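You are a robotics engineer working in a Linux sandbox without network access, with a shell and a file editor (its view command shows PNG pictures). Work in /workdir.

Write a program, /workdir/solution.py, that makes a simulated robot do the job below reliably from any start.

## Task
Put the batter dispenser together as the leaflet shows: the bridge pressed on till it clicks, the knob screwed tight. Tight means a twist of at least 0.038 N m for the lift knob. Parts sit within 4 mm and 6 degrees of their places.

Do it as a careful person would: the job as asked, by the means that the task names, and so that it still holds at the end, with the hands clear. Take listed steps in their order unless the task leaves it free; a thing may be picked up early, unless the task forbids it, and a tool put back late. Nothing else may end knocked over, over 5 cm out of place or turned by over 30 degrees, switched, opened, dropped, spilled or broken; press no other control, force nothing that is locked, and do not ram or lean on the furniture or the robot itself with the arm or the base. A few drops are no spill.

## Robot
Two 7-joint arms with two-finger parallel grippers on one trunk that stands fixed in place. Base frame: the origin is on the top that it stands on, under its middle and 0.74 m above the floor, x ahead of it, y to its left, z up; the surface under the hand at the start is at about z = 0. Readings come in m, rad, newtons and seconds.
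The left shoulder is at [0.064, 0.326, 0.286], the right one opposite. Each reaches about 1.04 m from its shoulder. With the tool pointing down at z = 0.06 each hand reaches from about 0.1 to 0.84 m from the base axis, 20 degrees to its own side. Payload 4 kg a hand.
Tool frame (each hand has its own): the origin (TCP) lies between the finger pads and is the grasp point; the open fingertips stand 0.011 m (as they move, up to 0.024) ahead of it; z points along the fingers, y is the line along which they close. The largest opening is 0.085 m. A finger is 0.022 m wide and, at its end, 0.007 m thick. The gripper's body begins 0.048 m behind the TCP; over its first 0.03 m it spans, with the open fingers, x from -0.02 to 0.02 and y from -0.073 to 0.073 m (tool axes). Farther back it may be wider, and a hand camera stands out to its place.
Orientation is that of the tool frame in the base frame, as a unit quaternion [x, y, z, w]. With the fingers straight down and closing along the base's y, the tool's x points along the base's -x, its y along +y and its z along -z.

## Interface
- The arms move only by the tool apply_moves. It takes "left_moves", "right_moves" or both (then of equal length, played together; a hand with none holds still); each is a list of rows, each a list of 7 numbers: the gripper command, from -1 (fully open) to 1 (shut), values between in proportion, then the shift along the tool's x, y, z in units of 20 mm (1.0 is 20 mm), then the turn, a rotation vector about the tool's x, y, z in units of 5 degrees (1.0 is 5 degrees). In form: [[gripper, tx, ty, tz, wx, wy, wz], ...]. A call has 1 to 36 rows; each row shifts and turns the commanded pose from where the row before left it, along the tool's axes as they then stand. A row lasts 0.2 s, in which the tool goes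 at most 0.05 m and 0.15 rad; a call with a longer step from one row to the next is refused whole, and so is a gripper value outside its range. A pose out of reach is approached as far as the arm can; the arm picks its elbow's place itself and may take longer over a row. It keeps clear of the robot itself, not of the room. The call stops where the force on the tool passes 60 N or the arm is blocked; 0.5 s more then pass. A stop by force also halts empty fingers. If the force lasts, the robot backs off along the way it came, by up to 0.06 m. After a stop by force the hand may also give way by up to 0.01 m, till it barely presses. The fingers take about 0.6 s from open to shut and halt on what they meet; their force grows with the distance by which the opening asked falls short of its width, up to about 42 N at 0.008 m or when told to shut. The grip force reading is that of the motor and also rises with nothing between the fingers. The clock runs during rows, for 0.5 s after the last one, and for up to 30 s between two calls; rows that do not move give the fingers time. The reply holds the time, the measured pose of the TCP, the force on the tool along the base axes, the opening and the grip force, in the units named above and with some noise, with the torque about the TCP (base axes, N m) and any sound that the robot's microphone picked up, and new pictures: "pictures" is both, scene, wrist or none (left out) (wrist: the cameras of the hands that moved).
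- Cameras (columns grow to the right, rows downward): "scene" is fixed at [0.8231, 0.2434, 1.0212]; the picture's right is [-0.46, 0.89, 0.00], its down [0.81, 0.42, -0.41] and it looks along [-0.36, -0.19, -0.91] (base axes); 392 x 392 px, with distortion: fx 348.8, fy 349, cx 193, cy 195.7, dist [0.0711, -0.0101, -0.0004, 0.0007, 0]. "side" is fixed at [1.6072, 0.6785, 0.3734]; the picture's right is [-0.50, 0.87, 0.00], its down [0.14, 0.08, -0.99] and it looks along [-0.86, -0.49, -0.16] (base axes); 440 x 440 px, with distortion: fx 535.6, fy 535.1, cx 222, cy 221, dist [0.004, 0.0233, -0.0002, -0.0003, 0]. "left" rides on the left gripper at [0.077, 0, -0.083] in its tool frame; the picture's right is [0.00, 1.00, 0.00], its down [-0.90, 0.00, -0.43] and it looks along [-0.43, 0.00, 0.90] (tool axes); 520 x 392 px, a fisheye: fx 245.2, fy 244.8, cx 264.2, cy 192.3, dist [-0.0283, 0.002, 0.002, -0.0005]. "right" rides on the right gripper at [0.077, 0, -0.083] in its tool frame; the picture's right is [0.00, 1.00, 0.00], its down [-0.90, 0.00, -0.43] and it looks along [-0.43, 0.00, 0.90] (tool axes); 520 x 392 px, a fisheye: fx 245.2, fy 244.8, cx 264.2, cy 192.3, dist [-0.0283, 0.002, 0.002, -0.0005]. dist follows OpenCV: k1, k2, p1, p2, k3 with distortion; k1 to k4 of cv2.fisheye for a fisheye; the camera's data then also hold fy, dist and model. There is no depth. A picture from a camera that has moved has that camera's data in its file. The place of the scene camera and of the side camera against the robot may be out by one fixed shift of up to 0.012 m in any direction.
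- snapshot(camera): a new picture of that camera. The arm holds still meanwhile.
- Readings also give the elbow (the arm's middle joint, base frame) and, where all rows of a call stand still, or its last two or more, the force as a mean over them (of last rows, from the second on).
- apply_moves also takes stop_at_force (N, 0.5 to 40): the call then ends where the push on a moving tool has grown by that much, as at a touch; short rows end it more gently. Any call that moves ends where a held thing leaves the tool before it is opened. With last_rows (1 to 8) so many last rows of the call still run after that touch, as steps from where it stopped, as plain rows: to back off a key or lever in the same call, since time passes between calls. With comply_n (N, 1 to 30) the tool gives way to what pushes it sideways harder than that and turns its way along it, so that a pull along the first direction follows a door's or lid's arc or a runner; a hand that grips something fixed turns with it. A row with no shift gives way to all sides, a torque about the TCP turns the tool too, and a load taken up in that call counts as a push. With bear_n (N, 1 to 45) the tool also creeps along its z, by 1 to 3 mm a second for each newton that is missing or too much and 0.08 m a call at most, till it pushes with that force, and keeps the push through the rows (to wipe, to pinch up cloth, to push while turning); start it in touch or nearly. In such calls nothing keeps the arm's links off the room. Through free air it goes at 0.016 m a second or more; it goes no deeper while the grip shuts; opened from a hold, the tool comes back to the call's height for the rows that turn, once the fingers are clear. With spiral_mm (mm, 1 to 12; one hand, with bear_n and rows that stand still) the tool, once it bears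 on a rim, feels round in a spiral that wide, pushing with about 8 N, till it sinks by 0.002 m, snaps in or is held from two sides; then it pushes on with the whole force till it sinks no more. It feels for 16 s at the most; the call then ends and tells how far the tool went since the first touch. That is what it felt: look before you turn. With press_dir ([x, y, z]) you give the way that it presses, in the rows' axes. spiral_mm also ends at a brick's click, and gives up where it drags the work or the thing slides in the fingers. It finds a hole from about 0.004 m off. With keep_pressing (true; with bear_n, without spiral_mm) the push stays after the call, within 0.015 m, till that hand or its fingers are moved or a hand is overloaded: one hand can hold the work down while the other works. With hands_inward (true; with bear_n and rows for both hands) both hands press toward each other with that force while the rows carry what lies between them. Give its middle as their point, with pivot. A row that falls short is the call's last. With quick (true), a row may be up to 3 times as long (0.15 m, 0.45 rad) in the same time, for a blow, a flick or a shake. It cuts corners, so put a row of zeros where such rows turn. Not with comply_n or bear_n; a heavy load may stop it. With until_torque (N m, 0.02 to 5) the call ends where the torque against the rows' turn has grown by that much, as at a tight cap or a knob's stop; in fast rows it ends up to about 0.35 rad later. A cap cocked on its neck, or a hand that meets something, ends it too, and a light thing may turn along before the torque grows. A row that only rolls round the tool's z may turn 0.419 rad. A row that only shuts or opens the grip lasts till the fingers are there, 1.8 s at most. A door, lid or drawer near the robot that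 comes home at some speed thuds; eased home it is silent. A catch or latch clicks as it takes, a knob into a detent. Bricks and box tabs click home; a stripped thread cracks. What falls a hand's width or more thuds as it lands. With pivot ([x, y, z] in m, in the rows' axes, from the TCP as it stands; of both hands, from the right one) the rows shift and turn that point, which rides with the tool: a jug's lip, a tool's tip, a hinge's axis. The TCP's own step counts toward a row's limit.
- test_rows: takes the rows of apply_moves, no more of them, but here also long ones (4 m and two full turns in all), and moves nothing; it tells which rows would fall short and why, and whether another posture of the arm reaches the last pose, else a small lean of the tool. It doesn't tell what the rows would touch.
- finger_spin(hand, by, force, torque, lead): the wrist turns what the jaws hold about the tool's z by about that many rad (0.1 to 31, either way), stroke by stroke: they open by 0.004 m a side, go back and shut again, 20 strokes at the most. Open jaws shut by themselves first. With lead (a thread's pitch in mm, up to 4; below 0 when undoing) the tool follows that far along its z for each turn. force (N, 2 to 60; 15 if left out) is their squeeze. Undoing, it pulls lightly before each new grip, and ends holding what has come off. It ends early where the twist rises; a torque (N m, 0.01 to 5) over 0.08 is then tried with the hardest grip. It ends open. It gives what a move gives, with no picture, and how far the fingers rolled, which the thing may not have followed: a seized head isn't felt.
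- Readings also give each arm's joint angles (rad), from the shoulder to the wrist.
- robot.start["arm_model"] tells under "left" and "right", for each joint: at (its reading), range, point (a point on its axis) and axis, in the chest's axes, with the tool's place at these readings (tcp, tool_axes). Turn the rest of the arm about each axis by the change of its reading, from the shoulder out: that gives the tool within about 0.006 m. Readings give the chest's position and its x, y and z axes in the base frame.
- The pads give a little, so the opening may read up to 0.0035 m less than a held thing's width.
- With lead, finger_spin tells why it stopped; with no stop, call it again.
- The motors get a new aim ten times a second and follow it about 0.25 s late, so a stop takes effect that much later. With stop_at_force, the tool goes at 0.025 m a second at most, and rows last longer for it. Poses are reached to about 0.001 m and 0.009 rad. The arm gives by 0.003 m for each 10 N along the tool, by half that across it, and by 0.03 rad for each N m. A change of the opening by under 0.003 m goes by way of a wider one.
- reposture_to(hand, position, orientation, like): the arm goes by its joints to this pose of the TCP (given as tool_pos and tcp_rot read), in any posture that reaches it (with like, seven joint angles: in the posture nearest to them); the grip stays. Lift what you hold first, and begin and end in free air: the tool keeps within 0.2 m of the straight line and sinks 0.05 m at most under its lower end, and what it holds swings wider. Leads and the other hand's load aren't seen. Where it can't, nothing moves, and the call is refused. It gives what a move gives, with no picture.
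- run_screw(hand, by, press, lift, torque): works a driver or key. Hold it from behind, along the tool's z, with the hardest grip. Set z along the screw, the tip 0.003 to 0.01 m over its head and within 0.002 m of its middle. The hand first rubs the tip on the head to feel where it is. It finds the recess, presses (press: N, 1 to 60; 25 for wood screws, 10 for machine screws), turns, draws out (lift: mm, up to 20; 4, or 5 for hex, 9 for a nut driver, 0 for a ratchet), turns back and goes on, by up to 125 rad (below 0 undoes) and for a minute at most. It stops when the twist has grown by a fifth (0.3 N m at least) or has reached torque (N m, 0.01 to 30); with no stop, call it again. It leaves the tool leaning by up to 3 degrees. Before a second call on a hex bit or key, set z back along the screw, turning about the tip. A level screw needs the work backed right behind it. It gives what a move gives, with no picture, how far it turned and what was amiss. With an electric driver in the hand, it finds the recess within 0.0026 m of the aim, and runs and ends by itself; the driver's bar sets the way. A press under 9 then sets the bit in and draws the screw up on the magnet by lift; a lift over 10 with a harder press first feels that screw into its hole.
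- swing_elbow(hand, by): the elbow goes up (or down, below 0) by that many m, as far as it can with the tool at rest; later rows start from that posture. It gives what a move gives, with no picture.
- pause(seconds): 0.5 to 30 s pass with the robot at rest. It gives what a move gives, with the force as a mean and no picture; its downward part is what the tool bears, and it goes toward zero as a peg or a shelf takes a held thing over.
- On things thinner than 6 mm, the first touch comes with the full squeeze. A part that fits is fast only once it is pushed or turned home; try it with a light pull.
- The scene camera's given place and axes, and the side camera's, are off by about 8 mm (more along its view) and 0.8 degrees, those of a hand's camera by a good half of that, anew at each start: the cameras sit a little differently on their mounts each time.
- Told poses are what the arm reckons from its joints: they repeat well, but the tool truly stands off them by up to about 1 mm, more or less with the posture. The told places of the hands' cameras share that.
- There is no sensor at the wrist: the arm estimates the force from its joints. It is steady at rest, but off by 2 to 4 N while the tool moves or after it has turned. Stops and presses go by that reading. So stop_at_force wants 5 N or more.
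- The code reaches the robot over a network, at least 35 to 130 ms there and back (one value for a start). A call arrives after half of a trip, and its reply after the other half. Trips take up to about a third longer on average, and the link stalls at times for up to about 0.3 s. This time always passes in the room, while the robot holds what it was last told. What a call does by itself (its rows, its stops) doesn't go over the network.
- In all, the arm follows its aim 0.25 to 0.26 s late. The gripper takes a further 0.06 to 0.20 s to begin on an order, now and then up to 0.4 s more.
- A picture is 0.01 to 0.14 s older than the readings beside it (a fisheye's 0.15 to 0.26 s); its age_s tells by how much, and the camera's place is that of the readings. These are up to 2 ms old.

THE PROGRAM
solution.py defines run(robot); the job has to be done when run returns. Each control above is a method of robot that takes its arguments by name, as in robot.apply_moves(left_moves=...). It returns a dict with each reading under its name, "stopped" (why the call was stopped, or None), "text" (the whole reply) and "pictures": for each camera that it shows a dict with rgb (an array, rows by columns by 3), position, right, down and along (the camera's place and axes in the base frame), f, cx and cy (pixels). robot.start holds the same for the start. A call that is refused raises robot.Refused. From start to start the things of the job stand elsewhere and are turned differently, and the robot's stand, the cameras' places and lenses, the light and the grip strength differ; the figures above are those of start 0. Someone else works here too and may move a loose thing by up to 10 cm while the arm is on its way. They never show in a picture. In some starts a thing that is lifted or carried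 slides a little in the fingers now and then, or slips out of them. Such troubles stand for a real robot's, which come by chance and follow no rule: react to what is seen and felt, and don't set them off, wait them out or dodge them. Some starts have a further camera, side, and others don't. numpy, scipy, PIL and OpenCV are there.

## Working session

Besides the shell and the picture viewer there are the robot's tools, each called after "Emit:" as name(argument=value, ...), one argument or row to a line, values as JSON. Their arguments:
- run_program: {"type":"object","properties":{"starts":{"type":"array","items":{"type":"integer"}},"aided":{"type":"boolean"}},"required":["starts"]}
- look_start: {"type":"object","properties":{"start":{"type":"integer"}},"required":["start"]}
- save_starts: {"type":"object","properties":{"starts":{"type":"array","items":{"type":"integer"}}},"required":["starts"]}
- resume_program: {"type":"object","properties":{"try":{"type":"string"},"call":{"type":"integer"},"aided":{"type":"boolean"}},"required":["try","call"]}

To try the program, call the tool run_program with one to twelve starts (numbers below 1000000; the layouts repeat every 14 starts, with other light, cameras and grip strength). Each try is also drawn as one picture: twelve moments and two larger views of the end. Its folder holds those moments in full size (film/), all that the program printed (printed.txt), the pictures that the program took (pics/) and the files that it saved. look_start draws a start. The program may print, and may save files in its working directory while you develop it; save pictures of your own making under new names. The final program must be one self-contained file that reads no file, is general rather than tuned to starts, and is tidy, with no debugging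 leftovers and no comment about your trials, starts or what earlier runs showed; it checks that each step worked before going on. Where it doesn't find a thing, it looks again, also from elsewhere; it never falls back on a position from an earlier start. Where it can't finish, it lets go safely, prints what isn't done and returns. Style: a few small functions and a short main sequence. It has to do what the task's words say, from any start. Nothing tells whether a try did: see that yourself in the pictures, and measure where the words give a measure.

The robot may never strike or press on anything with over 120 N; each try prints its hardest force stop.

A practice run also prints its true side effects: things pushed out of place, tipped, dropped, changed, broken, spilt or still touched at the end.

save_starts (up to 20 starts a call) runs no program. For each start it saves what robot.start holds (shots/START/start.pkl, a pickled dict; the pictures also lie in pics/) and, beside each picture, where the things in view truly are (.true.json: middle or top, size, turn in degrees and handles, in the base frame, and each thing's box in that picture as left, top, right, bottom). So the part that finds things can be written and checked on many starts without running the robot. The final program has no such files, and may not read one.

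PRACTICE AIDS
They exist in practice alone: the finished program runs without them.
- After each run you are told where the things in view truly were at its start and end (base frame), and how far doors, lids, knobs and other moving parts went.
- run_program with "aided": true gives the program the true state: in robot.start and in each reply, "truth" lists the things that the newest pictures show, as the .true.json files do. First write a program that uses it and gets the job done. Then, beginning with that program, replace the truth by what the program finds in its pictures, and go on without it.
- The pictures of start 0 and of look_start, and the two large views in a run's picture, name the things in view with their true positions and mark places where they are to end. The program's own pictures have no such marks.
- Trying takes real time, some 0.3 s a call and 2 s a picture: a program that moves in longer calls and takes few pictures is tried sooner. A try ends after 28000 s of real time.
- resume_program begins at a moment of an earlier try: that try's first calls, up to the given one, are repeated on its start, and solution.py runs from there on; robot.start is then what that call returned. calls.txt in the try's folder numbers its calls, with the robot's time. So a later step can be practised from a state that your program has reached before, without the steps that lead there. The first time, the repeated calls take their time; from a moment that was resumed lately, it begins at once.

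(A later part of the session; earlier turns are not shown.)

```bash
cd /workdir; dev/dv 033_start44 230
```

```text
calibrate stand #39 v11 0.95 err(0.8 0.6 0.0 -0.8d) tilt 0.0/0
calibrate stand #54 v15 0.95 err(-0.3 0.9 0.0 0.1d) tilt 0.0/0
stock block #57 v15 0.80 err(-2.8 1.4 0.0 0.1d) tilt 0.0/0
stock cup #57 v15 0.84 err(-1.2 0.5 0.0) tilt 0.0/0
stock hoop #57 v15 0.77 err(-1.9 0.8 0.0 0.5d) tilt 0.0/0
stock hopper #57 v15 0.80 err(-2.9 0.5 -1.2) tilt 0.0/0
stock bridge #57 v15 0.80 err(-1.7 1.0 0.0 0.2d) tilt 0.0/0
== cup from call 57
plan cup right cost 1.5 tilt 0
locate cup #63 v16 0.95 err(-1.3 0.2 0.0) tilt 0.0/0
locate cup #66 v17 0.93 err(-1.4 -0.1 0.0) tilt 0.0/0
gripped cup #71 210s r [0.3945 0.1098 0.0318] F [ 0.4  0.1 -1.1] M -0.100 w 0.05 33.7 true [0.395, 0.11, 0.015] [0.0, 0.03] -114.0 0
low way cup #73 212s r [0.3946 0.1102 0.0918] F [ 0.9 -1.3 -1.5] M -0.060 w 0.05 33.6 true [0.395, 0.111, 0.075] [0.06, 0.09] -114.0 0 off [  73.9 -116.9  -15.2]
in hand cup #82 v19 0.89 err(0.1 -0.0 0.8) tilt 0.1/0 d [ 1.1 -0.6 -0.4] [0.  0.3 0. ]
locate stand #82 v19 0.98 err(0.3 0.7 0.0 -0.1d) tilt 0.0/0
   #84 236s apply_moves locate stand TOUCH 25
down cup #84 236s r [0.208  0.1464 0.0437] F [-0.2 -2.3  1.1] M 0.000 w 0.0496 33.5 true [0.208, 0.147, 0.027] [0.012, 0.042] -92.0 0 off [-0.1 -0.1  0.1]
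seat cup #98 v21 0.81 err(0.0 1.9 -2.2) tilt 0.4/0
== hoop from call 98
plan hoop left cost 0.4 tilt 0
locate hoop #104 v22 0.88 err(0.3 1.2 0.0 -0.5d) tilt 0.0/0
locate hoop #107 v23 0.88 err(0.2 1.1 0.0 -0.4d) tilt 0.0/0
gripped hoop #112 286s l [ 0.4967 -0.0391  0.0341] F [-0.8  0.5  1.8] M -0.060 w 0.028 33.9 true [0.44, -0.066, 0.017] [0.0, 0.034] -64.0 0
low way hoop #114 288s l [ 0.4967 -0.0389  0.094 ] F [ 0.6  1.1 -0.4] M 0.000 w 0.028 33.8 true [0.44, -0.065, 0.077] [0.06, 0.094] -64.0 0 off [ 163.5  -59.2 -151. ]
   #115 293s apply_moves low way hoop heard: thud | stopped in row 4 (left hand): the held thing left the tool; the commanded pose is now the measured one
PRINT Trying again: the hoop slipped out.
   truth {'name': 'hoop bracket', 'centre': [0.433, -0.063, 0.017], 'size': [0.118, 0.153, 0.034], 'yaw': -62.0, 'tilt': 0, 'foot_top_z': [0.0, 0.034]}
last hoop #132 v27 0.00 err(6.6 -1.2 151.1 -3.0d) tilt 0.3/0
far hoop #132 v27 0.86 err(-1.1 1.3 0.0 -0.8d) tilt 0.0/0
near hoop #132 v27 0.87 err(-1.3 1.3 -1.5 -1.4d) tilt 0.8/0
plan hoop right cost 4.2 tilt 15
plan hoop right cost 3.6 tilt 0
locate hoop #139 v28 0.92 err(-0.4 0.8 0.0 -0.0d) tilt 0.0/0
locate hoop #142 v29 0.93 err(-0.0 0.8 0.0 0.1d) tilt 0.0/0
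gripped hoop #147 349s r [ 0.4874 -0.033   0.0346] F [-1.   2.8 -2.4] M -0.030 w 0.028 33.6 true [0.433, -0.063, 0.017] [0.0, 0.034] -62.0 0
low way hoop #149 351s r [ 0.4877 -0.033   0.0951] F [-0.5  2.  -3. ] M -0.050 w 0.0304 0.1 true [0.441, -0.062, 0.031] [0.007, 0.054] -62.0 4 off [ 128.9  -19.6 -149.9]
   #150 353s apply_moves low way hoop stopped in row 1 (right hand): the held thing left the tool; the commanded pose is now the measured one
PRINT Trying again: the hoop slipped out.
   truth {'name': 'hoop bracket', 'centre': [0.431, -0.051, 0.017], 'size': [0.118, 0.153, 0.034], 'yaw': -55.0, 'tilt': 0, 'foot_top_z': [0.0, 0.034]}
last hoop #167 v33 0.00 err(0.4 -9.6 64.4 -6.8d) tilt 0.3/0
far hoop #167 v33 0.96 err(-1.1 0.8 0.0 0.2d) tilt 0.0/0
near hoop #167 v33 0.96 err(-1.1 0.8 -1.2 0.0d) tilt 0.5/0
plan hoop right cost 7.4 tilt 15
plan hoop right cost 4.7 tilt 0
locate hoop #173 v34 0.94 err(-0.3 0.9 0.0 0.2d) tilt 0.0/0
locate hoop #176 v35 0.90 err(-0.5 1.9 0.0 -0.5d) tilt 0.0/0
plan hoop right cost 5.7 tilt 0
locate hoop #184 v36 0.90 err(-0.4 1.1 0.0 -0.2d) tilt 0.0/0
locate hoop #187 v37 0.92 err(-0.5 1.0 0.0 -0.3d) tilt 0.0/0
gripped hoop #192 428s r [ 0.5418 -0.02    0.0358] F [ 1.1  0.9 -1.3] M -0.020 w 0.028 34.0 true [0.49, -0.057, 0.017] [0.0, 0.034] -54.0 0
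low way hoop #194 430s r [ 0.5421 -0.0204  0.0956] F [ 0.6  0.6 -1.2] M -0.240 w 0.028 33.7 true [0.491, -0.058, 0.077] [0.06, 0.094] -54.0 0 off [ 186.2  -50.  -149.4]
in hand hoop #203 v39 0.65 err(0.3 1.5 4.6 -0.2d) tilt 0.1/2 d [-2.9 -0.1  1.2] [-0.   0.1  0.1]
locate stand #203 v39 0.91 err(-0.3 0.9 0.0 -0.1d) tilt 0.0/0
   #206 467s apply_moves locate stand TOUCH 24
stuck hoop #206 467s r [0.2371 0.0709 0.1895] F [ 0.1 -0.9 -3.1] M -0.090 w 0.028 33.4 true [0.214, 0.131, 0.169] [0.15, 0.188] -159.0 1 off [ 0.3  0.5 13.3]
   #209 470s apply_moves stuck hoop TOUCH 4
stuck hoop #209 470s r [0.2368 0.0708 0.1945] F [ 1.2 -0.6 -3.1] M -0.240 w 0.028 34.1 true [0.214, 0.131, 0.173] [0.154, 0.193] -159.0 2 off [ 0.   0.4 18.3]
   #212 477s apply_moves stuck hoop TOUCH 18
down hoop #212 477s r [0.2368 0.0704 0.1799] F [-0.1  1.5 -2.3] M -0.090 w 0.028 34.0 true [0.214, 0.13, 0.16] [0.142, 0.178] -159.0 1 off [-0.5  1.4  3.7]
seat hoop #226 v41 0.83 err(0.6 0.1 0.2 -1.1d) tilt 1.1/1
== hopper from call 226
plan hopper right cost 6.9 tilt 30
locate hopper #233 v42 0.87 err(0.5 1.0 -1.2) tilt 0.0/0
locate hopper #236 v43 0.86 err(0.6 0.9 -0.9) tilt 0.0/0
gripped hopper #241 528s r [ 0.8111 -0.0265  0.1372] F [ 2.3  2.1 -1.6] M -0.080 w 0.0048 32.0 true [0.83, -0.07, 0.069] [0.009, 0.129] -151.0 0
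low way hopper #243 533s r [ 0.7913 -0.0323  0.2826] F [ 0.2  0.4 -4.2] M 0.070 w 0.0048 31.4 true [0.811, -0.076, 0.215] [0.154, 0.275] -151.0 0 off [280.9 -75.1 -55.7]
in hand hopper #252 v45 0.96 err(-0.3 1.2 0.8) tilt 0.6/0 d [ 1.3 -2.6  0.6] [ 0.2  0.5 -0.3]
locate stand #252 v45 0.87 err(-0.8 0.7 0.0 -0.0d) tilt 0.0/0
refine hoop #252 v45 0.86 err(0.1 0.0 0.1 -1.1d) tilt 1.1/1
down hopper #255 579s r [0.1656 0.1238 0.1808] F [-2.5  1.8  3.2] M -0.130 w 0.0048 31.3 true [0.208, 0.146, 0.113] [0.052, 0.175] -56.0 1 off [-0.5  0.3 -0.4]
seat hopper #269 v47 0.81 err(-0.9 1.7 -0.5) tilt 0.6/1
== rod from call 269
plan rod right cost 1.8 tilt 0
locate block #277 v48 0.85 err(-1.2 0.8 0.0 0.4d) tilt 0.0/0
locate block #280 v49 0.88 err(-1.1 0.7 0.0 0.5d) tilt 0.0/0
gripped rod #285 629s r [ 0.1728 -0.0969  0.1624] F [ 2.3 -0.4 -0.7] M -0.080 w 0.0056 32.5 true [0.173, -0.096, 0.096] [0.008, 0.184] -170.0 0
low way rod #287 632s r [ 0.1738 -0.0968  0.2433] F [ 0.4 -0.7  0. ] M -0.160 w 0.0056 31.8 true [0.174, -0.096, 0.177] [0.089, 0.265] -170.0 0 off [ -44.5 -109.8 -120.7]
in hand rod #296 v51 0.46 ERR[ 7. 17. 35.] lean 1/14 d [-0.5  0.6 -0. ] [-0.2 -0.   0. ]
locate stand #296 v51 0.91 err(-0.6 0.1 0.0 0.6d) tilt 0.0/0
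refine hopper #296 v51 0.87 err(-0.8 0.7 -0.4) tilt 0.6/1
   #298 657s apply_moves refine hopper TOUCH 22
stuck rod #298 657s r [0.207  0.1474 0.2658] F [ 0.6 -0.2  0.7] M -0.160 w 0.0052 31.9 true [0.205, 0.143, 0.163] [0.074, 0.252] -157.0 4 off [-0.2  0.3 54.8]
   #301 660s apply_moves stuck rod TOUCH 4
stuck rod #301 660s r [0.2072 0.1472 0.2657] F [-0.9  1.   0.7] M 0.090 w 0.0052 31.3 true [0.205, 0.143, 0.163] [0.074, 0.252] -158.0 4 off [-0.   0.1 54.7]
   #304 663s apply_moves stuck rod TOUCH 3
stuck rod #304 663s r [0.2083 0.1492 0.2656] F [ 0.7 -0.2  1.3] M 0.040 w 0.0052 31.9 true [0.205, 0.143, 0.163] [0.074, 0.252] -158.0 5 off [ 0.4  0.7 54.6]
   #307 666s apply_moves stuck rod TOUCH 3
stuck rod #307 666s r [0.2068 0.1461 0.2659] F [0.7 0.3 1.1] M 0.050 w 0.0052 32.1 true [0.205, 0.142, 0.163] [0.074, 0.252] -158.0 3 off [ 0.2  0.3 54.9]
   #310 669s apply_moves stuck rod TOUCH 3
stuck rod #310 669s r [0.2089 0.1464 0.2659] F [-0.2 -0.9  0.9] M -0.030 w 0.0052 31.3 true [0.207, 0.142, 0.163] [0.074, 0.252] -158.0 4 off [ 0.3 -0.1 54.9]
   #313 672s apply_moves stuck rod TOUCH 3
stuck rod #313 672s r [0.2068 0.1482 0.2658] F [0.6 0.6 0.5] M 0.080 w 0.0052 31.3 true [0.204, 0.143, 0.163] [0.074, 0.252] -158.0 4 off [ 0.9  0.5 54.8]
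   #316 675s apply_moves stuck rod TOUCH 3
stuck rod #316 675s r [0.2088 0.1506 0.2654] F [-0.3 -0.8  0.4] M 0.200 w 0.0052 31.1 true [0.206, 0.145, 0.163] [0.074, 0.252] -158.0 4 off [ 0.3  0.7 54.4]
   #319 678s apply_moves stuck rod TOUCH 3
stuck rod #319 678s r [0.2058 0.1446 0.2659] F [ 1.8 -0.5  0.6] M 0.040 w 0.0052 31.9 true [0.204, 0.141, 0.163] [0.074, 0.252] -158.0 3 off [-0.2  0.2 54.9]
PRINT Trying again: the rod does not go in.
   truth {'name': 'valve rod', 'centre': [0.204, 0.141, 0.168], 'size': [0.022, 0.022, 0.176], 'yaw': -158.0, 'tilt': 3, 'foot_top_z': [0.08, 0.257]}
   truth {'name': 'valve rod', 'centre': [0.204, 0.14, 0.217], 'size': [0.022, 0.022, 0.176], 'yaw': -158.0, 'tilt': 3, 'foot_top_z': [0.128, 0.306]}
low way rod #321 680s r [0.2058 0.144  0.3199] F [-0.6  1.5 -2.4] M -0.110 w 0.0052 31.6 true [0.204, 0.14, 0.217] [0.128, 0.306] -158.0 3 off [-31.8   9.7 -44.1]
in hand rod #330 v53 0.65 err(-2.3 8.1 -2.2) tilt 0.2/7 d [-0.1 -0.5 40.1] [0.  0.2 0. ]
locate stand #330 v53 0.89 err(-0.5 0.1 0.0 0.6d) tilt 0.0/0
refine hopper #330 v53 0.89 err(0.2 0.4 -0.5) tilt 0.7/1
   #333 702s apply_moves refine hopper TOUCH 24
stuck rod #333 702s r [0.2084 0.1475 0.2658] F [-0.1  3.6  0.8] M 0.080 w 0.0052 31.9 true [0.209, 0.142, 0.163] [0.074, 0.252] -128.0 4 off [ 1.   0.8 14.8]
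   #336 706s apply_moves stuck rod TOUCH 8
stuck rod #336 706s r [0.2077 0.1473 0.2657] F [-0.1 -0.2  0.5] M -0.050 w 0.0052 31.6 true [0.207, 0.142, 0.163] [0.074, 0.252] -128.0 4 off [ 0.3  0.6 14.7]
   #339 710s apply_moves stuck rod TOUCH 8
stuck rod #339 710s r [0.2075 0.1493 0.2656] F [-0.7  0.2  1.2] M 0.030 w 0.0052 31.8 true [0.208, 0.143, 0.163] [0.074, 0.252] -127.0 4 off [ 0.3  1.1 14.6]
   #342 714s apply_moves stuck rod TOUCH 6
stuck rod #342 714s r [0.2077 0.1458 0.2681] F [0.3 0.4 0.7] M 0.110 w 0.0052 31.8 true [0.208, 0.141, 0.163] [0.074, 0.252] -128.0 3 off [ 0.2  0.6 17.1]
   #345 717s apply_moves stuck rod TOUCH 8
stuck rod #345 717s r [0.2085 0.1477 0.268 ] F [0.1 0.  1.2] M 0.020 w 0.0052 31.7 true [0.208, 0.143, 0.163] [0.074, 0.252] -128.0 3 off [-0.4  0.9 17. ]
   #348 721s apply_moves stuck rod TOUCH 8
stuck rod #348 721s r [0.2064 0.1466 0.2679] F [1.5 0.9 0.5] M -0.020 w 0.0052 31.3 true [0.207, 0.141, 0.163] [0.074, 0.252] -128.0 4 off [ 0.5  0.1 16.9]
   #351 725s apply_moves stuck rod TOUCH 8
stuck rod #351 725s r [0.2074 0.1507 0.2678] F [-1.   0.6  1.3] M 0.010 w 0.0052 31.9 true [0.207, 0.145, 0.163] [0.074, 0.252] -128.0 4 off [ 0.4  1.  16.8]
   #354 729s apply_moves stuck rod TOUCH 8
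stuck rod #354 729s r [0.2073 0.1447 0.2681] F [0.4 0.2 0.1] M 0.170 w 0.0052 32.1 true [0.208, 0.14, 0.163] [0.074, 0.252] -128.0 3 off [-0.4  1.  17.1]
PRINT Trying again: the rod does not go in.
   truth {'name': 'valve rod', 'centre': [0.207, 0.139, 0.167], 'size': [0.022, 0.022, 0.176], 'yaw': -128.0, 'tilt': 3, 'foot_top_z': [0.079, 0.256]}
   truth {'name': 'valve rod', 'centre': [0.209, 0.139, 0.215], 'size': [0.022, 0.022, 0.176], 'yaw': -128.0, 'tilt': 3, 'foot_top_z': [0.126, 0.303]}
low way rod #356 732s r [0.2082 0.143  0.3197] F [ 0.4  0.4 -2.1] M 0.000 w 0.0052 31.6 true [0.209, 0.139, 0.215] [0.126, 0.303] -128.0 3 off [ 33.4   4.1 -84.3]
   #359 741s apply_moves low way rod heard: thud | stopped in row 10 (right hand): the held thing left the tool; the commanded pose is now the measured one
PRINT Trying again: the rod slipped out.
   truth {'name': 'valve rod', 'centre': [0.023, 0.143, 0.009], 'size': [0.022, 0.022, 0.176], 'yaw': 90.0, 'tilt': 92, 'foot_top_z': [-0.005, 0.023]}
   truth {'name': 'valve rod', 'centre': [0.023, 0.142, 0.008], 'size': [0.022, 0.022, 0.176], 'yaw': 90.0, 'tilt': 93, 'foot_top_z': [-0.009, 0.024]}
last rod #377 v57 0.00 ERR[127.  -6. 290.] lean 0/93
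far rod #377 v57 0.59 ERR[-73.   4.  -1.] lean 93/93
near rod #377 v57 0.84 ERR[-0.  4. -4.] lean 100/93
plan rod right cost 155.2 tilt 80
plan rod right cost 21.1 tilt 120
locate rod #386 v58 0.63 ERR[ 3.  3. -4.] lean 100/93
locate rod #389 v59 0.67 ERR[ 3.  2. -4.] lean 100/93
gripped rod #394 808s r [-0.026   0.1411  0.027 ] F [2.6 0.  4.6] M 0.260 w 0.006 31.7 true [0.023, 0.144, 0.007] [-0.01, 0.024] 90.0 93
low way rod #396 811s r [-0.0117  0.1348  0.1015] F [ 0.6  0.9 -2.4] M 0.160 w 0.006 32.1 true [0.037, 0.138, 0.082] [0.065, 0.098] 90.0 93 off [-127.5  135.7 -145.7]
put rod #402 849s r [ 0.244  -0.1353  0.0337] F [0.5 1.1 1.5] M -0.170 w 0.006 32.4 true [0.276, -0.103, 0.011] [-0.002, 0.024] 135.0 90 off [ 0.6  1.3 -3.5]
last rod #419 v63 0.00 ERR[ 2.  1. -1.] lean 93/93
far rod #419 v63 0.69 ERR[-25. -26.  -1.] lean 93/93
near rod #419 v63 0.96 ERR[-0.  2.  3.] lean 93/93
plan rod left cost 27.2 tilt 73
plan rod left cost 27.8 tilt 73
locate rod #427 v64 0.89 ERR[-1.  0.  3.] lean 93/93
locate rod #430 v65 0.81 ERR[-1. -1.  3.] lean 93/93
gripped rod #435 909s l [ 0.232  -0.1475  0.0327] F [1.2 0.2 2.2] M 0.000 w 0.0 26.6 true [0.277, -0.104, 0.007] [-0.01, 0.025] 136.0 93
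PRINT Trying again: the fingers missed the rod.
   truth {'name': 'valve rod', 'centre': [0.277, -0.104, 0.007], 'size': [0.022, 0.022, 0.176], 'yaw': 136.0, 'tilt': 93, 'foot_top_z': [-0.01, 0.025]}
   truth {'name': 'valve rod', 'centre': [0.291, -0.12, 0.007], 'size': [0.022, 0.022, 0.176], 'yaw': -60.0, 'tilt': 93, 'foot_top_z': [-0.01, 0.025]}
last rod #452 v69 0.00 ERR[-15.  15.   5.] lean 93/93
far rod #452 v69 0.60 ERR[42. 27.  0.] lean 93/93
near rod #452 v69 0.86 ERR[-2.  2.  3.] lean 95/93
plan rod left cost 31.6 tilt 75
plan rod left cost 26.5 tilt 75
locate rod #458 v70 0.81 ERR[ 0. -2.  3.] lean 95/93
locate rod #461 v71 0.74 ERR[ 0. -3.  3.] lean 95/93
   #463 968s apply_moves locate rod TOUCH 10
gripped rod #466 971s l [ 0.2407 -0.1553  0.0273] F [-0.4 -0.8  4.8] M -0.140 w 0.006 31.8 true [0.292, -0.12, 0.007] [-0.01, 0.025] -60.0 93
low way rod #468 974s l [ 0.232  -0.1672  0.1027] F [ 0.7  0.4 -0.1] M -0.070 w 0.006 32.5 true [0.283, -0.132, 0.082] [0.065, 0.099] -60.0 93 off [   1.8 -161.4 -244.5]
in hand rod #474 v72 0.85 err(5.1 1.3 -2.5) tilt 6.2/3 d [ 3.3 -0.1  1.2] [-0.1 -0.2  0.3]
refine hopper #474 v72 0.00 err(-0.8 0.4 -0.5) tilt 0.7/1
   #477 1011s apply_moves refine hopper TOUCH 24
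stuck rod #477 1011s l [0.2285 0.1539 0.2223] F [ 1.  -2.1  1.6] M -0.360 w 0.0056 32.1 true [0.203, 0.144, 0.163] [0.074, 0.251] -51.0 3 off [-0.5 -0.5 14.6]
   #480 1015s apply_moves stuck rod TOUCH 7
stuck rod #480 1015s l [0.2285 0.1538 0.2222] F [-0.3  2.   1.4] M 0.410 w 0.0056 31.8 true [0.204, 0.144, 0.163] [0.074, 0.251] -51.0 3 off [-0.5 -0.6 14.5]
   #483 1018s apply_moves stuck rod TOUCH 7
stuck rod #483 1018s l [0.23   0.1553 0.2221] F [-0.7  1.   0.3] M 0.270 w 0.0056 32.2 true [0.205, 0.146, 0.163] [0.074, 0.251] -52.0 3 off [-0.4  0.3 14.4]
   #486 1022s apply_moves stuck rod TOUCH 7
stuck rod #486 1022s l [0.2276 0.1537 0.2223] F [-2.3 -1.1  2.2] M 0.050 w 0.0056 32.2 true [0.203, 0.144, 0.163] [0.074, 0.251] -51.0 2 off [-0.  -0.1 14.6]
   #489 1026s apply_moves stuck rod TOUCH 7
stuck rod #489 1026s l [0.229  0.1525 0.2222] F [0.4 1.  1.1] M 0.170 w 0.0056 32.6 true [0.205, 0.143, 0.163] [0.075, 0.251] -52.0 2 off [-0.6 -0.5 14.4]
   #492 1029s apply_moves stuck rod TOUCH 7
stuck rod #492 1029s l [0.228  0.1555 0.2224] F [0.6 0.  1.5] M 0.060 w 0.0056 31.9 true [0.205, 0.146, 0.163] [0.075, 0.251] -51.0 1 off [-0.4 -0.2 14.7]
down rod #495 1034s l [0.2319 0.1556 0.2051] F [ 0.2 -0.6 -0.9] M 0.080 w 0.0056 32.6 true [0.209, 0.146, 0.146] [0.057, 0.234] -51.0 1 off [ 0.2  0.  -2.6]
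seat rod #507 v74 0.65 err(0.0 1.4 1.1) tilt 0.4/1
== spring from call 507
plan spring left cost 2.4 tilt 15
locate block #513 v75 0.90 err(0.1 0.4 0.0 -0.6d) tilt 0.0/0
locate block #516 v76 0.92 err(0.2 0.5 0.0 -0.4d) tilt 0.0/0
gripped spring #519 1074s l [ 0.1349 -0.1015  0.0742] F [ 0.7 -0.7  1.4] M -0.120 w 0.0124 34.3 true [0.132, -0.104, 0.045] [0.026, 0.063] -168.0 0
low way spring #521 1076s l [ 0.1434 -0.0945  0.153 ] F [ 1.  -0.4  1.3] M -0.090 w 0.0124 33.9 true [0.14, -0.097, 0.123] [0.105, 0.142] -168.0 0 off [ -36.2 -154.8 -160. ]
in hand spring #530 v78 0.96 err(2.6 1.4 -4.5) tilt 0.1/0 d [-3.1  0.6  4.9] [0.1 0.2 0. ]
locate stand #530 v78 0.74 err(-0.1 -0.0 0.0 0.1d) tilt 0.0/0
refine rod #530 v78 0.58 err(0.0 1.7 1.0) tilt 0.4/1
   #534 1113s apply_moves refine rod TOUCH 21
stuck spring #534 1113s l [0.2104 0.1482 0.2689] F [ 0.2  1.1 -0.2] M -0.010 w 0.012 33.6 true [0.206, 0.147, 0.239] [0.22, 0.257] 174.0 0 off [ 0.7 -0.   7.4]
   #537 1117s apply_moves stuck spring TOUCH 7
stuck spring #537 1117s l [0.2104 0.1481 0.2696] F [-1.6  0.8  1.2] M 0.080 w 0.012 33.7 true [0.206, 0.147, 0.239] [0.221, 0.258] 174.0 0 off [ 0.7 -0.1  8.1]
   #540 1120s apply_moves stuck spring TOUCH 7
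stuck spring #540 1120s l [0.2083 0.1476 0.2693] F [-1.2 -0.6  1.3] M 0.000 w 0.012 33.6 true [0.204, 0.146, 0.239] [0.221, 0.258] 174.0 0 off [ 0.  -0.1  7.8]
down spring #543 1125s l [0.2097 0.1484 0.2582] F [-0.7 -1.1 -1. ] M 0.100 w 0.012 33.5 true [0.205, 0.147, 0.228] [0.21, 0.247] 174.0 0 off [-1.4 -0.4 -3.3]
seat spring #556 v80 0.89 err(1.1 1.0 -0.7) tilt 0.2/1
== bridge from call 556
plan bridge right cost 1.3 tilt 0
locate bridge #563 v81 0.95 err(-0.7 0.5 -0.0 -0.1d) tilt 0.0/0
locate bridge #566 v82 0.94 err(-0.2 0.5 -0.0 0.2d) tilt 0.0/0
gripped bridge #570 1181s r [0.5508 0.1326 0.0299] F [-1.   1.2 -1.2] M -0.040 w 0.0208 33.8 true [0.55, 0.132, 0.014] [0.0, 0.027] 51.0 0
low way bridge #572 1184s r [0.5508 0.1322 0.0904] F [-0.9  0.3 -3.6] M -0.110 w 0.0208 33.7 true [0.55, 0.132, 0.074] [0.061, 0.088] 51.0 0 off [ 189.3   39.7 -204.6]
in hand bridge #581 v84 0.92 err(-0.4 0.9 0.1 0.3d) tilt 0.2/1 d [-0.7 -0.9 -0.2] [ 0.  -0.   0.1]
locate stand #581 v84 0.87 err(-1.1 0.3 0.0 1.0d) tilt 0.0/0
refine hopper #581 v84 0.88 err(-0.2 0.8 0.0) tilt 0.7/1
refine rod #581 v84 0.84 err(-0.1 1.9 0.8) tilt 0.3/1
down bridge #586 1221s r [0.2072 0.1484 0.2361] F [ 0.6 -0.2 -0.7] M -0.040 w 0.0208 34.2 true [0.206, 0.148, 0.22] [0.206, 0.233] 22.0 0 off [-0.7  0.6 -1.7]
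   #588 1229s apply_moves down bridge heard: snap | TOUCH 31
down bridge #588 1229s r [0.2078 0.1468 0.1938] F [0.  0.1 1.1] M 0.190 w 0.0208 33.9 true [0.207, 0.147, 0.178] [0.164, 0.191] 22.0 1 off [0.5 0.1 0. ]
seat bridge #602 v86 0.81 err(0.6 1.4 -0.4 -0.4d) tilt 0.4/1
== knob from call 602
plan knob left cost 2.6 tilt 15
locate block #608 v87 0.85 err(0.5 0.1 0.0 -0.4d) tilt 0.0/0
locate block #611 v88 0.89 err(0.4 -0.2 0.0 -0.6d) tilt 0.0/0
gripped knob #615 1276s l [ 0.0939 -0.112   0.0625] F [-1.3 -0.3  0.6] M 0.010 w 0.0288 33.9 true [0.091, -0.111, 0.04] [0.026, 0.054] -169.0 0
low way knob #617 1278s l [ 0.1049 -0.1126  0.121 ] F [-0.3 -0.3 -0.2] M 0.070 w 0.0288 33.9 true [0.102, -0.112, 0.099] [0.085, 0.113] -169.0 0 off [ -63.6 -161.7 -180. ]
in hand knob #626 v90 0.73 err(1.3 -0.0 0.6) tilt 0.3/1 d [-2.2  0.2  2.2] [-0. -0. -0.]
locate stand #626 v90 0.83 err(-0.3 -0.3 0.0 0.6d) tilt 0.0/0
refine rod #626 v90 0.88 err(0.9 1.4 0.9) tilt 0.4/1
on tip knob #630 1314s l [0.21   0.1481 0.2696] F [0.6 0.9 5.5] M 0.110 w 0.0288 33.7 true [0.207, 0.148, 0.245] [0.231, 0.259] -158.0 0 off [ 1.1  1.4 -0.2]
seat knob #640 v92 0.59 err(0.4 -0.9 0.4) tilt 0.3/1
last knob #654 v96 0.00 err(0.3 -2.3 -0.0) tilt 0.0/1
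far knob #654 v96 0.36 err(-31.4 -223.8 -230.3) tilt 90.0/1
near knob #654 v96 0.60 err(1.0 0.9 0.6) tilt 1.4/1
last knob #694 v108 0.00 err(-22.9 -258.7 -231.0) tilt 0.0/1
far knob #694 v108 0.64 err(186.2 -353.5 -230.3) tilt 90.0/1
near knob #694 v108 0.63 err(176.3 -371.8 -225.2) tilt 92.6/1
PRINT Trying again: the knob does not sit in its place.
   truth {'name': 'lift knob', 'centre': [0.207, 0.149, 0.245], 'size': [0.03, 0.03, 0.028], 'yaw': -158.0, 'tilt': 1, 'foot_top_z': [0.231, 0.259]}
plan knob left cost 23.9 tilt 55
locate knob #704 v109 0.40 err(181.9 -358.4 -230.3) tilt 90.0/1
PRINT Trying again: the knob is not where it was.
   truth {'name': 'lift knob', 'centre': [0.207, 0.149, 0.245], 'size': [0.03, 0.03, 0.028], 'yaw': -158.0, 'tilt': 1, 'foot_top_z': [0.231, 0.259]}
last knob #723 v113 0.00 err(186.2 -353.5 -230.3) tilt 90.0/1
far knob #723 v113 0.40 err(-18.8 -255.2 -230.3) tilt 90.0/1
near knob #723 v113 0.51 err(-25.0 -257.0 -217.1) tilt 77.9/1
last knob #763 v125 0.00 err(-127.7 -278.3 -230.3) tilt 90.0/1
far knob #763 v125 0.49 err(-233.5 -111.9 -231.0) tilt 180.0/1
near knob #763 v125 0.51 err(-125.4 -265.0 -226.8) tilt 11.2/1
PRINT Trying again: the knob was not found.
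   truth {'name': 'lift knob', 'centre': [0.207, 0.149, 0.245], 'size': [0.03, 0.03, 0.028], 'yaw': -158.0, 'tilt': 1, 'foot_top_z': [0.231, 0.259]}
last knob #779 v129 0.00 err(186.2 -353.5 -230.3) tilt 90.0/1
far knob #779 v129 0.67 err(273.4 -355.7 -230.3) tilt 90.0/1
near knob #779 v129 0.75 err(286.0 -355.4 -229.6) tilt 94.6/1
plan knob right cost 30.4 tilt 40
locate knob #785 v130 0.55 err(290.8 -358.7 -229.6) tilt 94.6/1
locate knob #788 v131 0.54 err(292.2 -358.9 -229.6) tilt 94.6/1
PRINT Trying again: the knob is not where it was.
   truth {'name': 'lift knob', 'centre': [0.207, 0.149, 0.245], 'size': [0.03, 0.03, 0.028], 'yaw': -158.0, 'tilt': 1, 'foot_top_z': [0.231, 0.259]}
last knob #805 v135 0.00 err(290.8 -358.7 -229.6) tilt 94.6/1
far knob #805 v135 0.71 err(269.7 -354.0 -230.3) tilt 90.0/1
near knob #805 v135 0.74 err(281.0 -352.7 -233.6) tilt 79.5/1
plan knob left cost 22.9 tilt 25
   REFUSED reposture_to plan knob it found no way there; nothing moved {'position': array([0.72, 0.19, 0.83]), 'like': array([ 0.31,  0.19, -0.03,  1.09,  1.08,  0.33, -0.63])} [0.199, -0.066, -0.059, 0.476, 0.236, 1.548, -0.101]
   #808 1682s apply_moves plan knob left hand out of reach, approached as far as the arm can: row 8 (row 8: joint 6 at its end (1 is at the shoulder); short by 0.005 m and 0.0 rad)
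   REFUSED reposture_to plan knob it found no way there; nothing moved {'position': array([0.66, 0.22, 0.88]), 'like': array([ 0.37,  0.1 , -0.05,  1.02,  1.01,  0.57, -0.52])} [0.293, -0.22, 0.047, 0.105, 0.262, 2.047, 0.044]
   #809 1687s apply_moves plan knob left hand out of reach, approached as far as the arm can: row 7 (row 7: joint 4 at its end (1 is at the shoulder); short by 0.02 m and 0.0 rad)
   REFUSED reposture_to plan knob it found no way there; nothing moved {'position': array([0.72, 0.22, 0.91]), 'like': array([ 0.4 ,  0.26,  0.08,  0.83,  1.03,  0.46, -0.58])} [0.319, 0.058, 0.197, 0.026, 0.115, 1.852, -0.023]
   #810 1690s apply_moves plan knob left hand out of reach, approached as far as the arm can: row 3 (row 3: joint 4 at its end (1 is at the shoulder); short by 0.019 m and 0.0 rad)
PRINT Trying again: the left arm found no way.
   truth {'name': 'lift knob', 'centre': [0.207, 0.149, 0.245], 'size': [0.03, 0.03, 0.028], 'yaw': -158.0, 'tilt': 1, 'foot_top_z': [0.231, 0.259]}
   #812 1691s apply_moves plan knob left hand out of reach, approached as far as the arm can: row 1 (row 1: joint 4 at its end (1 is at the shoulder); short by 0.009 m and 0.0 rad)
   truth {'name': 'lift knob', 'centre': [0.207, 0.149, 0.245], 'size': [0.03, 0.03, 0.028], 'yaw': -158.0, 'tilt': 1, 'foot_top_z': [0.231, 0.259]}
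plan knob left cost 24.0 tilt 25
   REFUSED reposture_to plan knob it found no way there; nothing moved {'position': array([0.68, 0.16, 0.89]), 'like': array([ 0.56,  0.2 ,  0.09,  0.9 ,  1.04,  0.56, -0.59])} [0.321, -0.035, 0.141, 0.026, 0.183, 1.927, 0.003]
   #814 1696s apply_moves plan knob left hand out of reach, approached as far as the arm can: row 2 (row 2: joint 4 at its end (1 is at the shoulder); short by 0.01 m and 0.0 rad)
   REFUSED reposture_to plan knob it found no way there; nothing moved {'position': array([0.72, 0.23, 0.89]), 'like': array([ 0.36,  0.24,  0.04,  0.86,  1.01,  0.49, -0.6 ])} [0.346, 0.03, 0.173, 0.024, 0.171, 1.862, -0.017]
   #815 1698s apply_moves plan knob left hand out of reach, approached as far as the arm can: row 3 (row 3: joint 4 at its end (1 is at the shoulder); short by 0.029 m and 0.0 rad)
   REFUSED reposture_to plan knob it found no way there; nothing moved {'position': array([0.68, 0.2 , 0.91]), 'like': array([ 0.47,  0.2 ,  0.05,  0.81,  0.91,  0.62, -0.56])} [0.325, -0.054, 0.164, 0.038, 0.166, 1.92, 0.009]
   #816 1701s apply_moves plan knob left hand out of reach, approached as far as the arm can: row 3 (row 3: joint 4 at its end (1 is at the shoulder); short by 0.029 m and 0.0 rad)
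PRINT Trying again: the left arm found no way.
   truth {'name': 'lift knob', 'centre': [0.207, 0.149, 0.245], 'size': [0.03, 0.03, 0.028], 'yaw': -158.0, 'tilt': 1, 'foot_top_z': [0.231, 0.259]}
   #818 1703s apply_moves plan knob left hand out of reach, approached as far as the arm can: row 1 (row 1: joint 4 at its end (1 is at the shoulder); short by 0.007 m and 0.0 rad)
   truth {'name': 'lift knob', 'centre': [0.207, 0.149, 0.245], 'size': [0.03, 0.03, 0.028], 'yaw': -158.0, 'tilt': 1, 'foot_top_z': [0.231, 0.259]}
plan knob left cost 25.4 tilt 25
   REFUSED reposture_to plan knob it found no way there; nothing moved {'position': array([0.74, 0.23, 0.86]), 'like': array([ 0.41,  0.28,  0.09,  0.87,  1.04,  0.52, -0.62])} [0.351, 0.026, 0.206, 0.026, 0.14, 1.847, -0.019]
   #820 1706s apply_moves plan knob left hand out of reach, approached as far as the arm can: row 3 (row 3: joint 4 at its end (1 is at the shoulder); short by 0.029 m and 0.0 rad)
   REFUSED reposture_to plan knob it found no way there; nothing moved {'position': array([0.63, 0.17, 0.96]), 'like': array([ 0.5 ,  0.1 ,  0.03,  0.9 ,  0.99,  0.48, -0.56])} [0.337, -0.054, 0.209, 0.03, 0.133, 1.909, 0.009]
   #821 1710s apply_moves plan knob left hand out of reach, approached as far as the arm can: row 3 (row 3: joint 4 at its end (1 is at the shoulder); short by 0.029 m and 0.0 rad)
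   REFUSED reposture_to plan knob it found no way there; nothing moved {'position': array([0.74, 0.19, 0.86]), 'like': array([ 0.41,  0.28,  0.07,  0.89,  1.02,  0.44, -0.58])} [0.361, 0.026, 0.208, 0.017, 0.148, 1.838, -0.021]
   #822 1711s apply_moves plan knob left hand out of reach, approached as far as the arm can: row 2 (row 2: joint 4 at its end (1 is at the shoulder); short by 0.01 m and 0.0 rad)
PRINT Trying again: the left arm found no way.
   truth {'name': 'lift knob', 'centre': [0.207, 0.149, 0.245], 'size': [0.03, 0.03, 0.028], 'yaw': -158.0, 'tilt': 1, 'foot_top_z': [0.231, 0.259]}
   #824 1713s apply_moves plan knob left hand out of reach, approached as far as the arm can: row 1 (row 1: joint 4 at its end (1 is at the shoulder); short by 0.009 m and 0.0 rad)
   truth {'name': 'lift knob', 'centre': [0.207, 0.149, 0.245], 'size': [0.03, 0.03, 0.028], 'yaw': -158.0, 'tilt': 1, 'foot_top_z': [0.231, 0.259]}
plan knob left cost 27.2 tilt 45
locate knob #831 v136 0.41 err(270.5 -355.8 -233.6) tilt 79.5/1
PRINT Trying again: the knob is not where it was.
   truth {'name': 'lift knob', 'centre': [0.207, 0.149, 0.245], 'size': [0.03, 0.03, 0.028], 'yaw': -158.0, 'tilt': 1, 'foot_top_z': [0.231, 0.259]}
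last knob #849 v140 0.00 err(281.0 -352.7 -233.6) tilt 79.5/1
far knob #849 v140 0.70 err(490.9 -349.4 -231.0) tilt 180.0/1
near knob #849 v140 0.76 err(283.8 -355.3 -228.2) tilt 96.8/1
plan knob left cost 34.8 tilt 42
   REFUSED reposture_to plan knob it found no way there; nothing moved {'position': array([0.72, 0.15, 0.86]), 'like': array([ 0.4 ,  0.22,  0.04,  1.03,  1.15,  0.26, -0.8 ])} [0.41, -0.079, 0.073, 0.497, 0.311, 1.543, -0.133]
   #852 1770s apply_moves plan knob left hand out of reach, approached as far as the arm can: row 8 (row 8: joint 6 at its end (1 is at the shoulder); short by 0.008 m and 0.0 rad)
   REFUSED reposture_to plan knob it found no way there; nothing moved {'position': array([0.67, 0.19, 0.93]), 'like': array([ 0.42,  0.16, -0.02,  0.9 ,  1.08,  0.49, -0.63])} [0.305, -0.216, 0.07, 0.112, 0.248, 2.042, 0.04]
   #853 1775s apply_moves plan knob left hand out of reach, approached as far as the arm can: row 7 (row 7: joint 4 at its end (1 is at the shoulder); short by 0.029 m and 0.0 rad)
   REFUSED reposture_to plan knob it found no way there; nothing moved {'position': array([0.74, 0.21, 0.91]), 'like': array([ 0.4 ,  0.3 ,  0.07,  0.8 ,  1.09,  0.43, -0.75])} [0.361, 0.049, 0.173, 0.028, 0.183, 1.859, -0.024]
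   #854 1777s apply_moves plan knob left hand out of reach, approached as far as the arm can: row 3 (row 3: joint 4 at its end (1 is at the shoulder); short by 0.029 m and 0.0 rad)
PRINT Trying again: the left arm found no way.
   truth {'name': 'lift knob', 'centre': [0.207, 0.149, 0.245], 'size': [0.03, 0.03, 0.028], 'yaw': -158.0, 'tilt': 1, 'foot_top_z': [0.231, 0.259]}
   #856 1778s apply_moves plan knob left hand out of reach, approached as far as the arm can: row 1 (row 1: joint 4 at its end (1 is at the shoulder); short by 0.007 m and 0.0 rad)
   truth {'name': 'lift knob', 'centre': [0.207, 0.149, 0.245], 'size': [0.03, 0.03, 0.028], 'yaw': -158.0, 'tilt': 1, 'foot_top_z': [0.231, 0.259]}
plan knob right cost 31.6 tilt 42
locate knob #863 v141 0.60 err(282.8 -357.5 -228.2) tilt 96.8/1
locate knob #866 v142 0.59 err(279.9 -358.3 -228.2) tilt 96.8/1
gripped knob #871 1812s r [ 0.4875 -0.1948  0.0242] F [0.2 0.  0.3] M -0.150 w 0.0 24.1 true [0.207, 0.149, 0.245] [0.231, 0.259] -158.0 1
PRINT Trying again: the fingers missed the knob.
PRINT Not done: too many tries failed. Not mounted: knob.
END #875 1824s cpu 173 real 1282 {'cpu': 173, 'apply_moves ': 266, 'apply_moves  n': 307, 'reposture_to ': 242, 'reposture_to  n': 113, 'pause ': 76, 'pause  n': 143, 'snapshot ': 121, 'snapshot  n': 143, 'apply_moves stop_at_forc
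```

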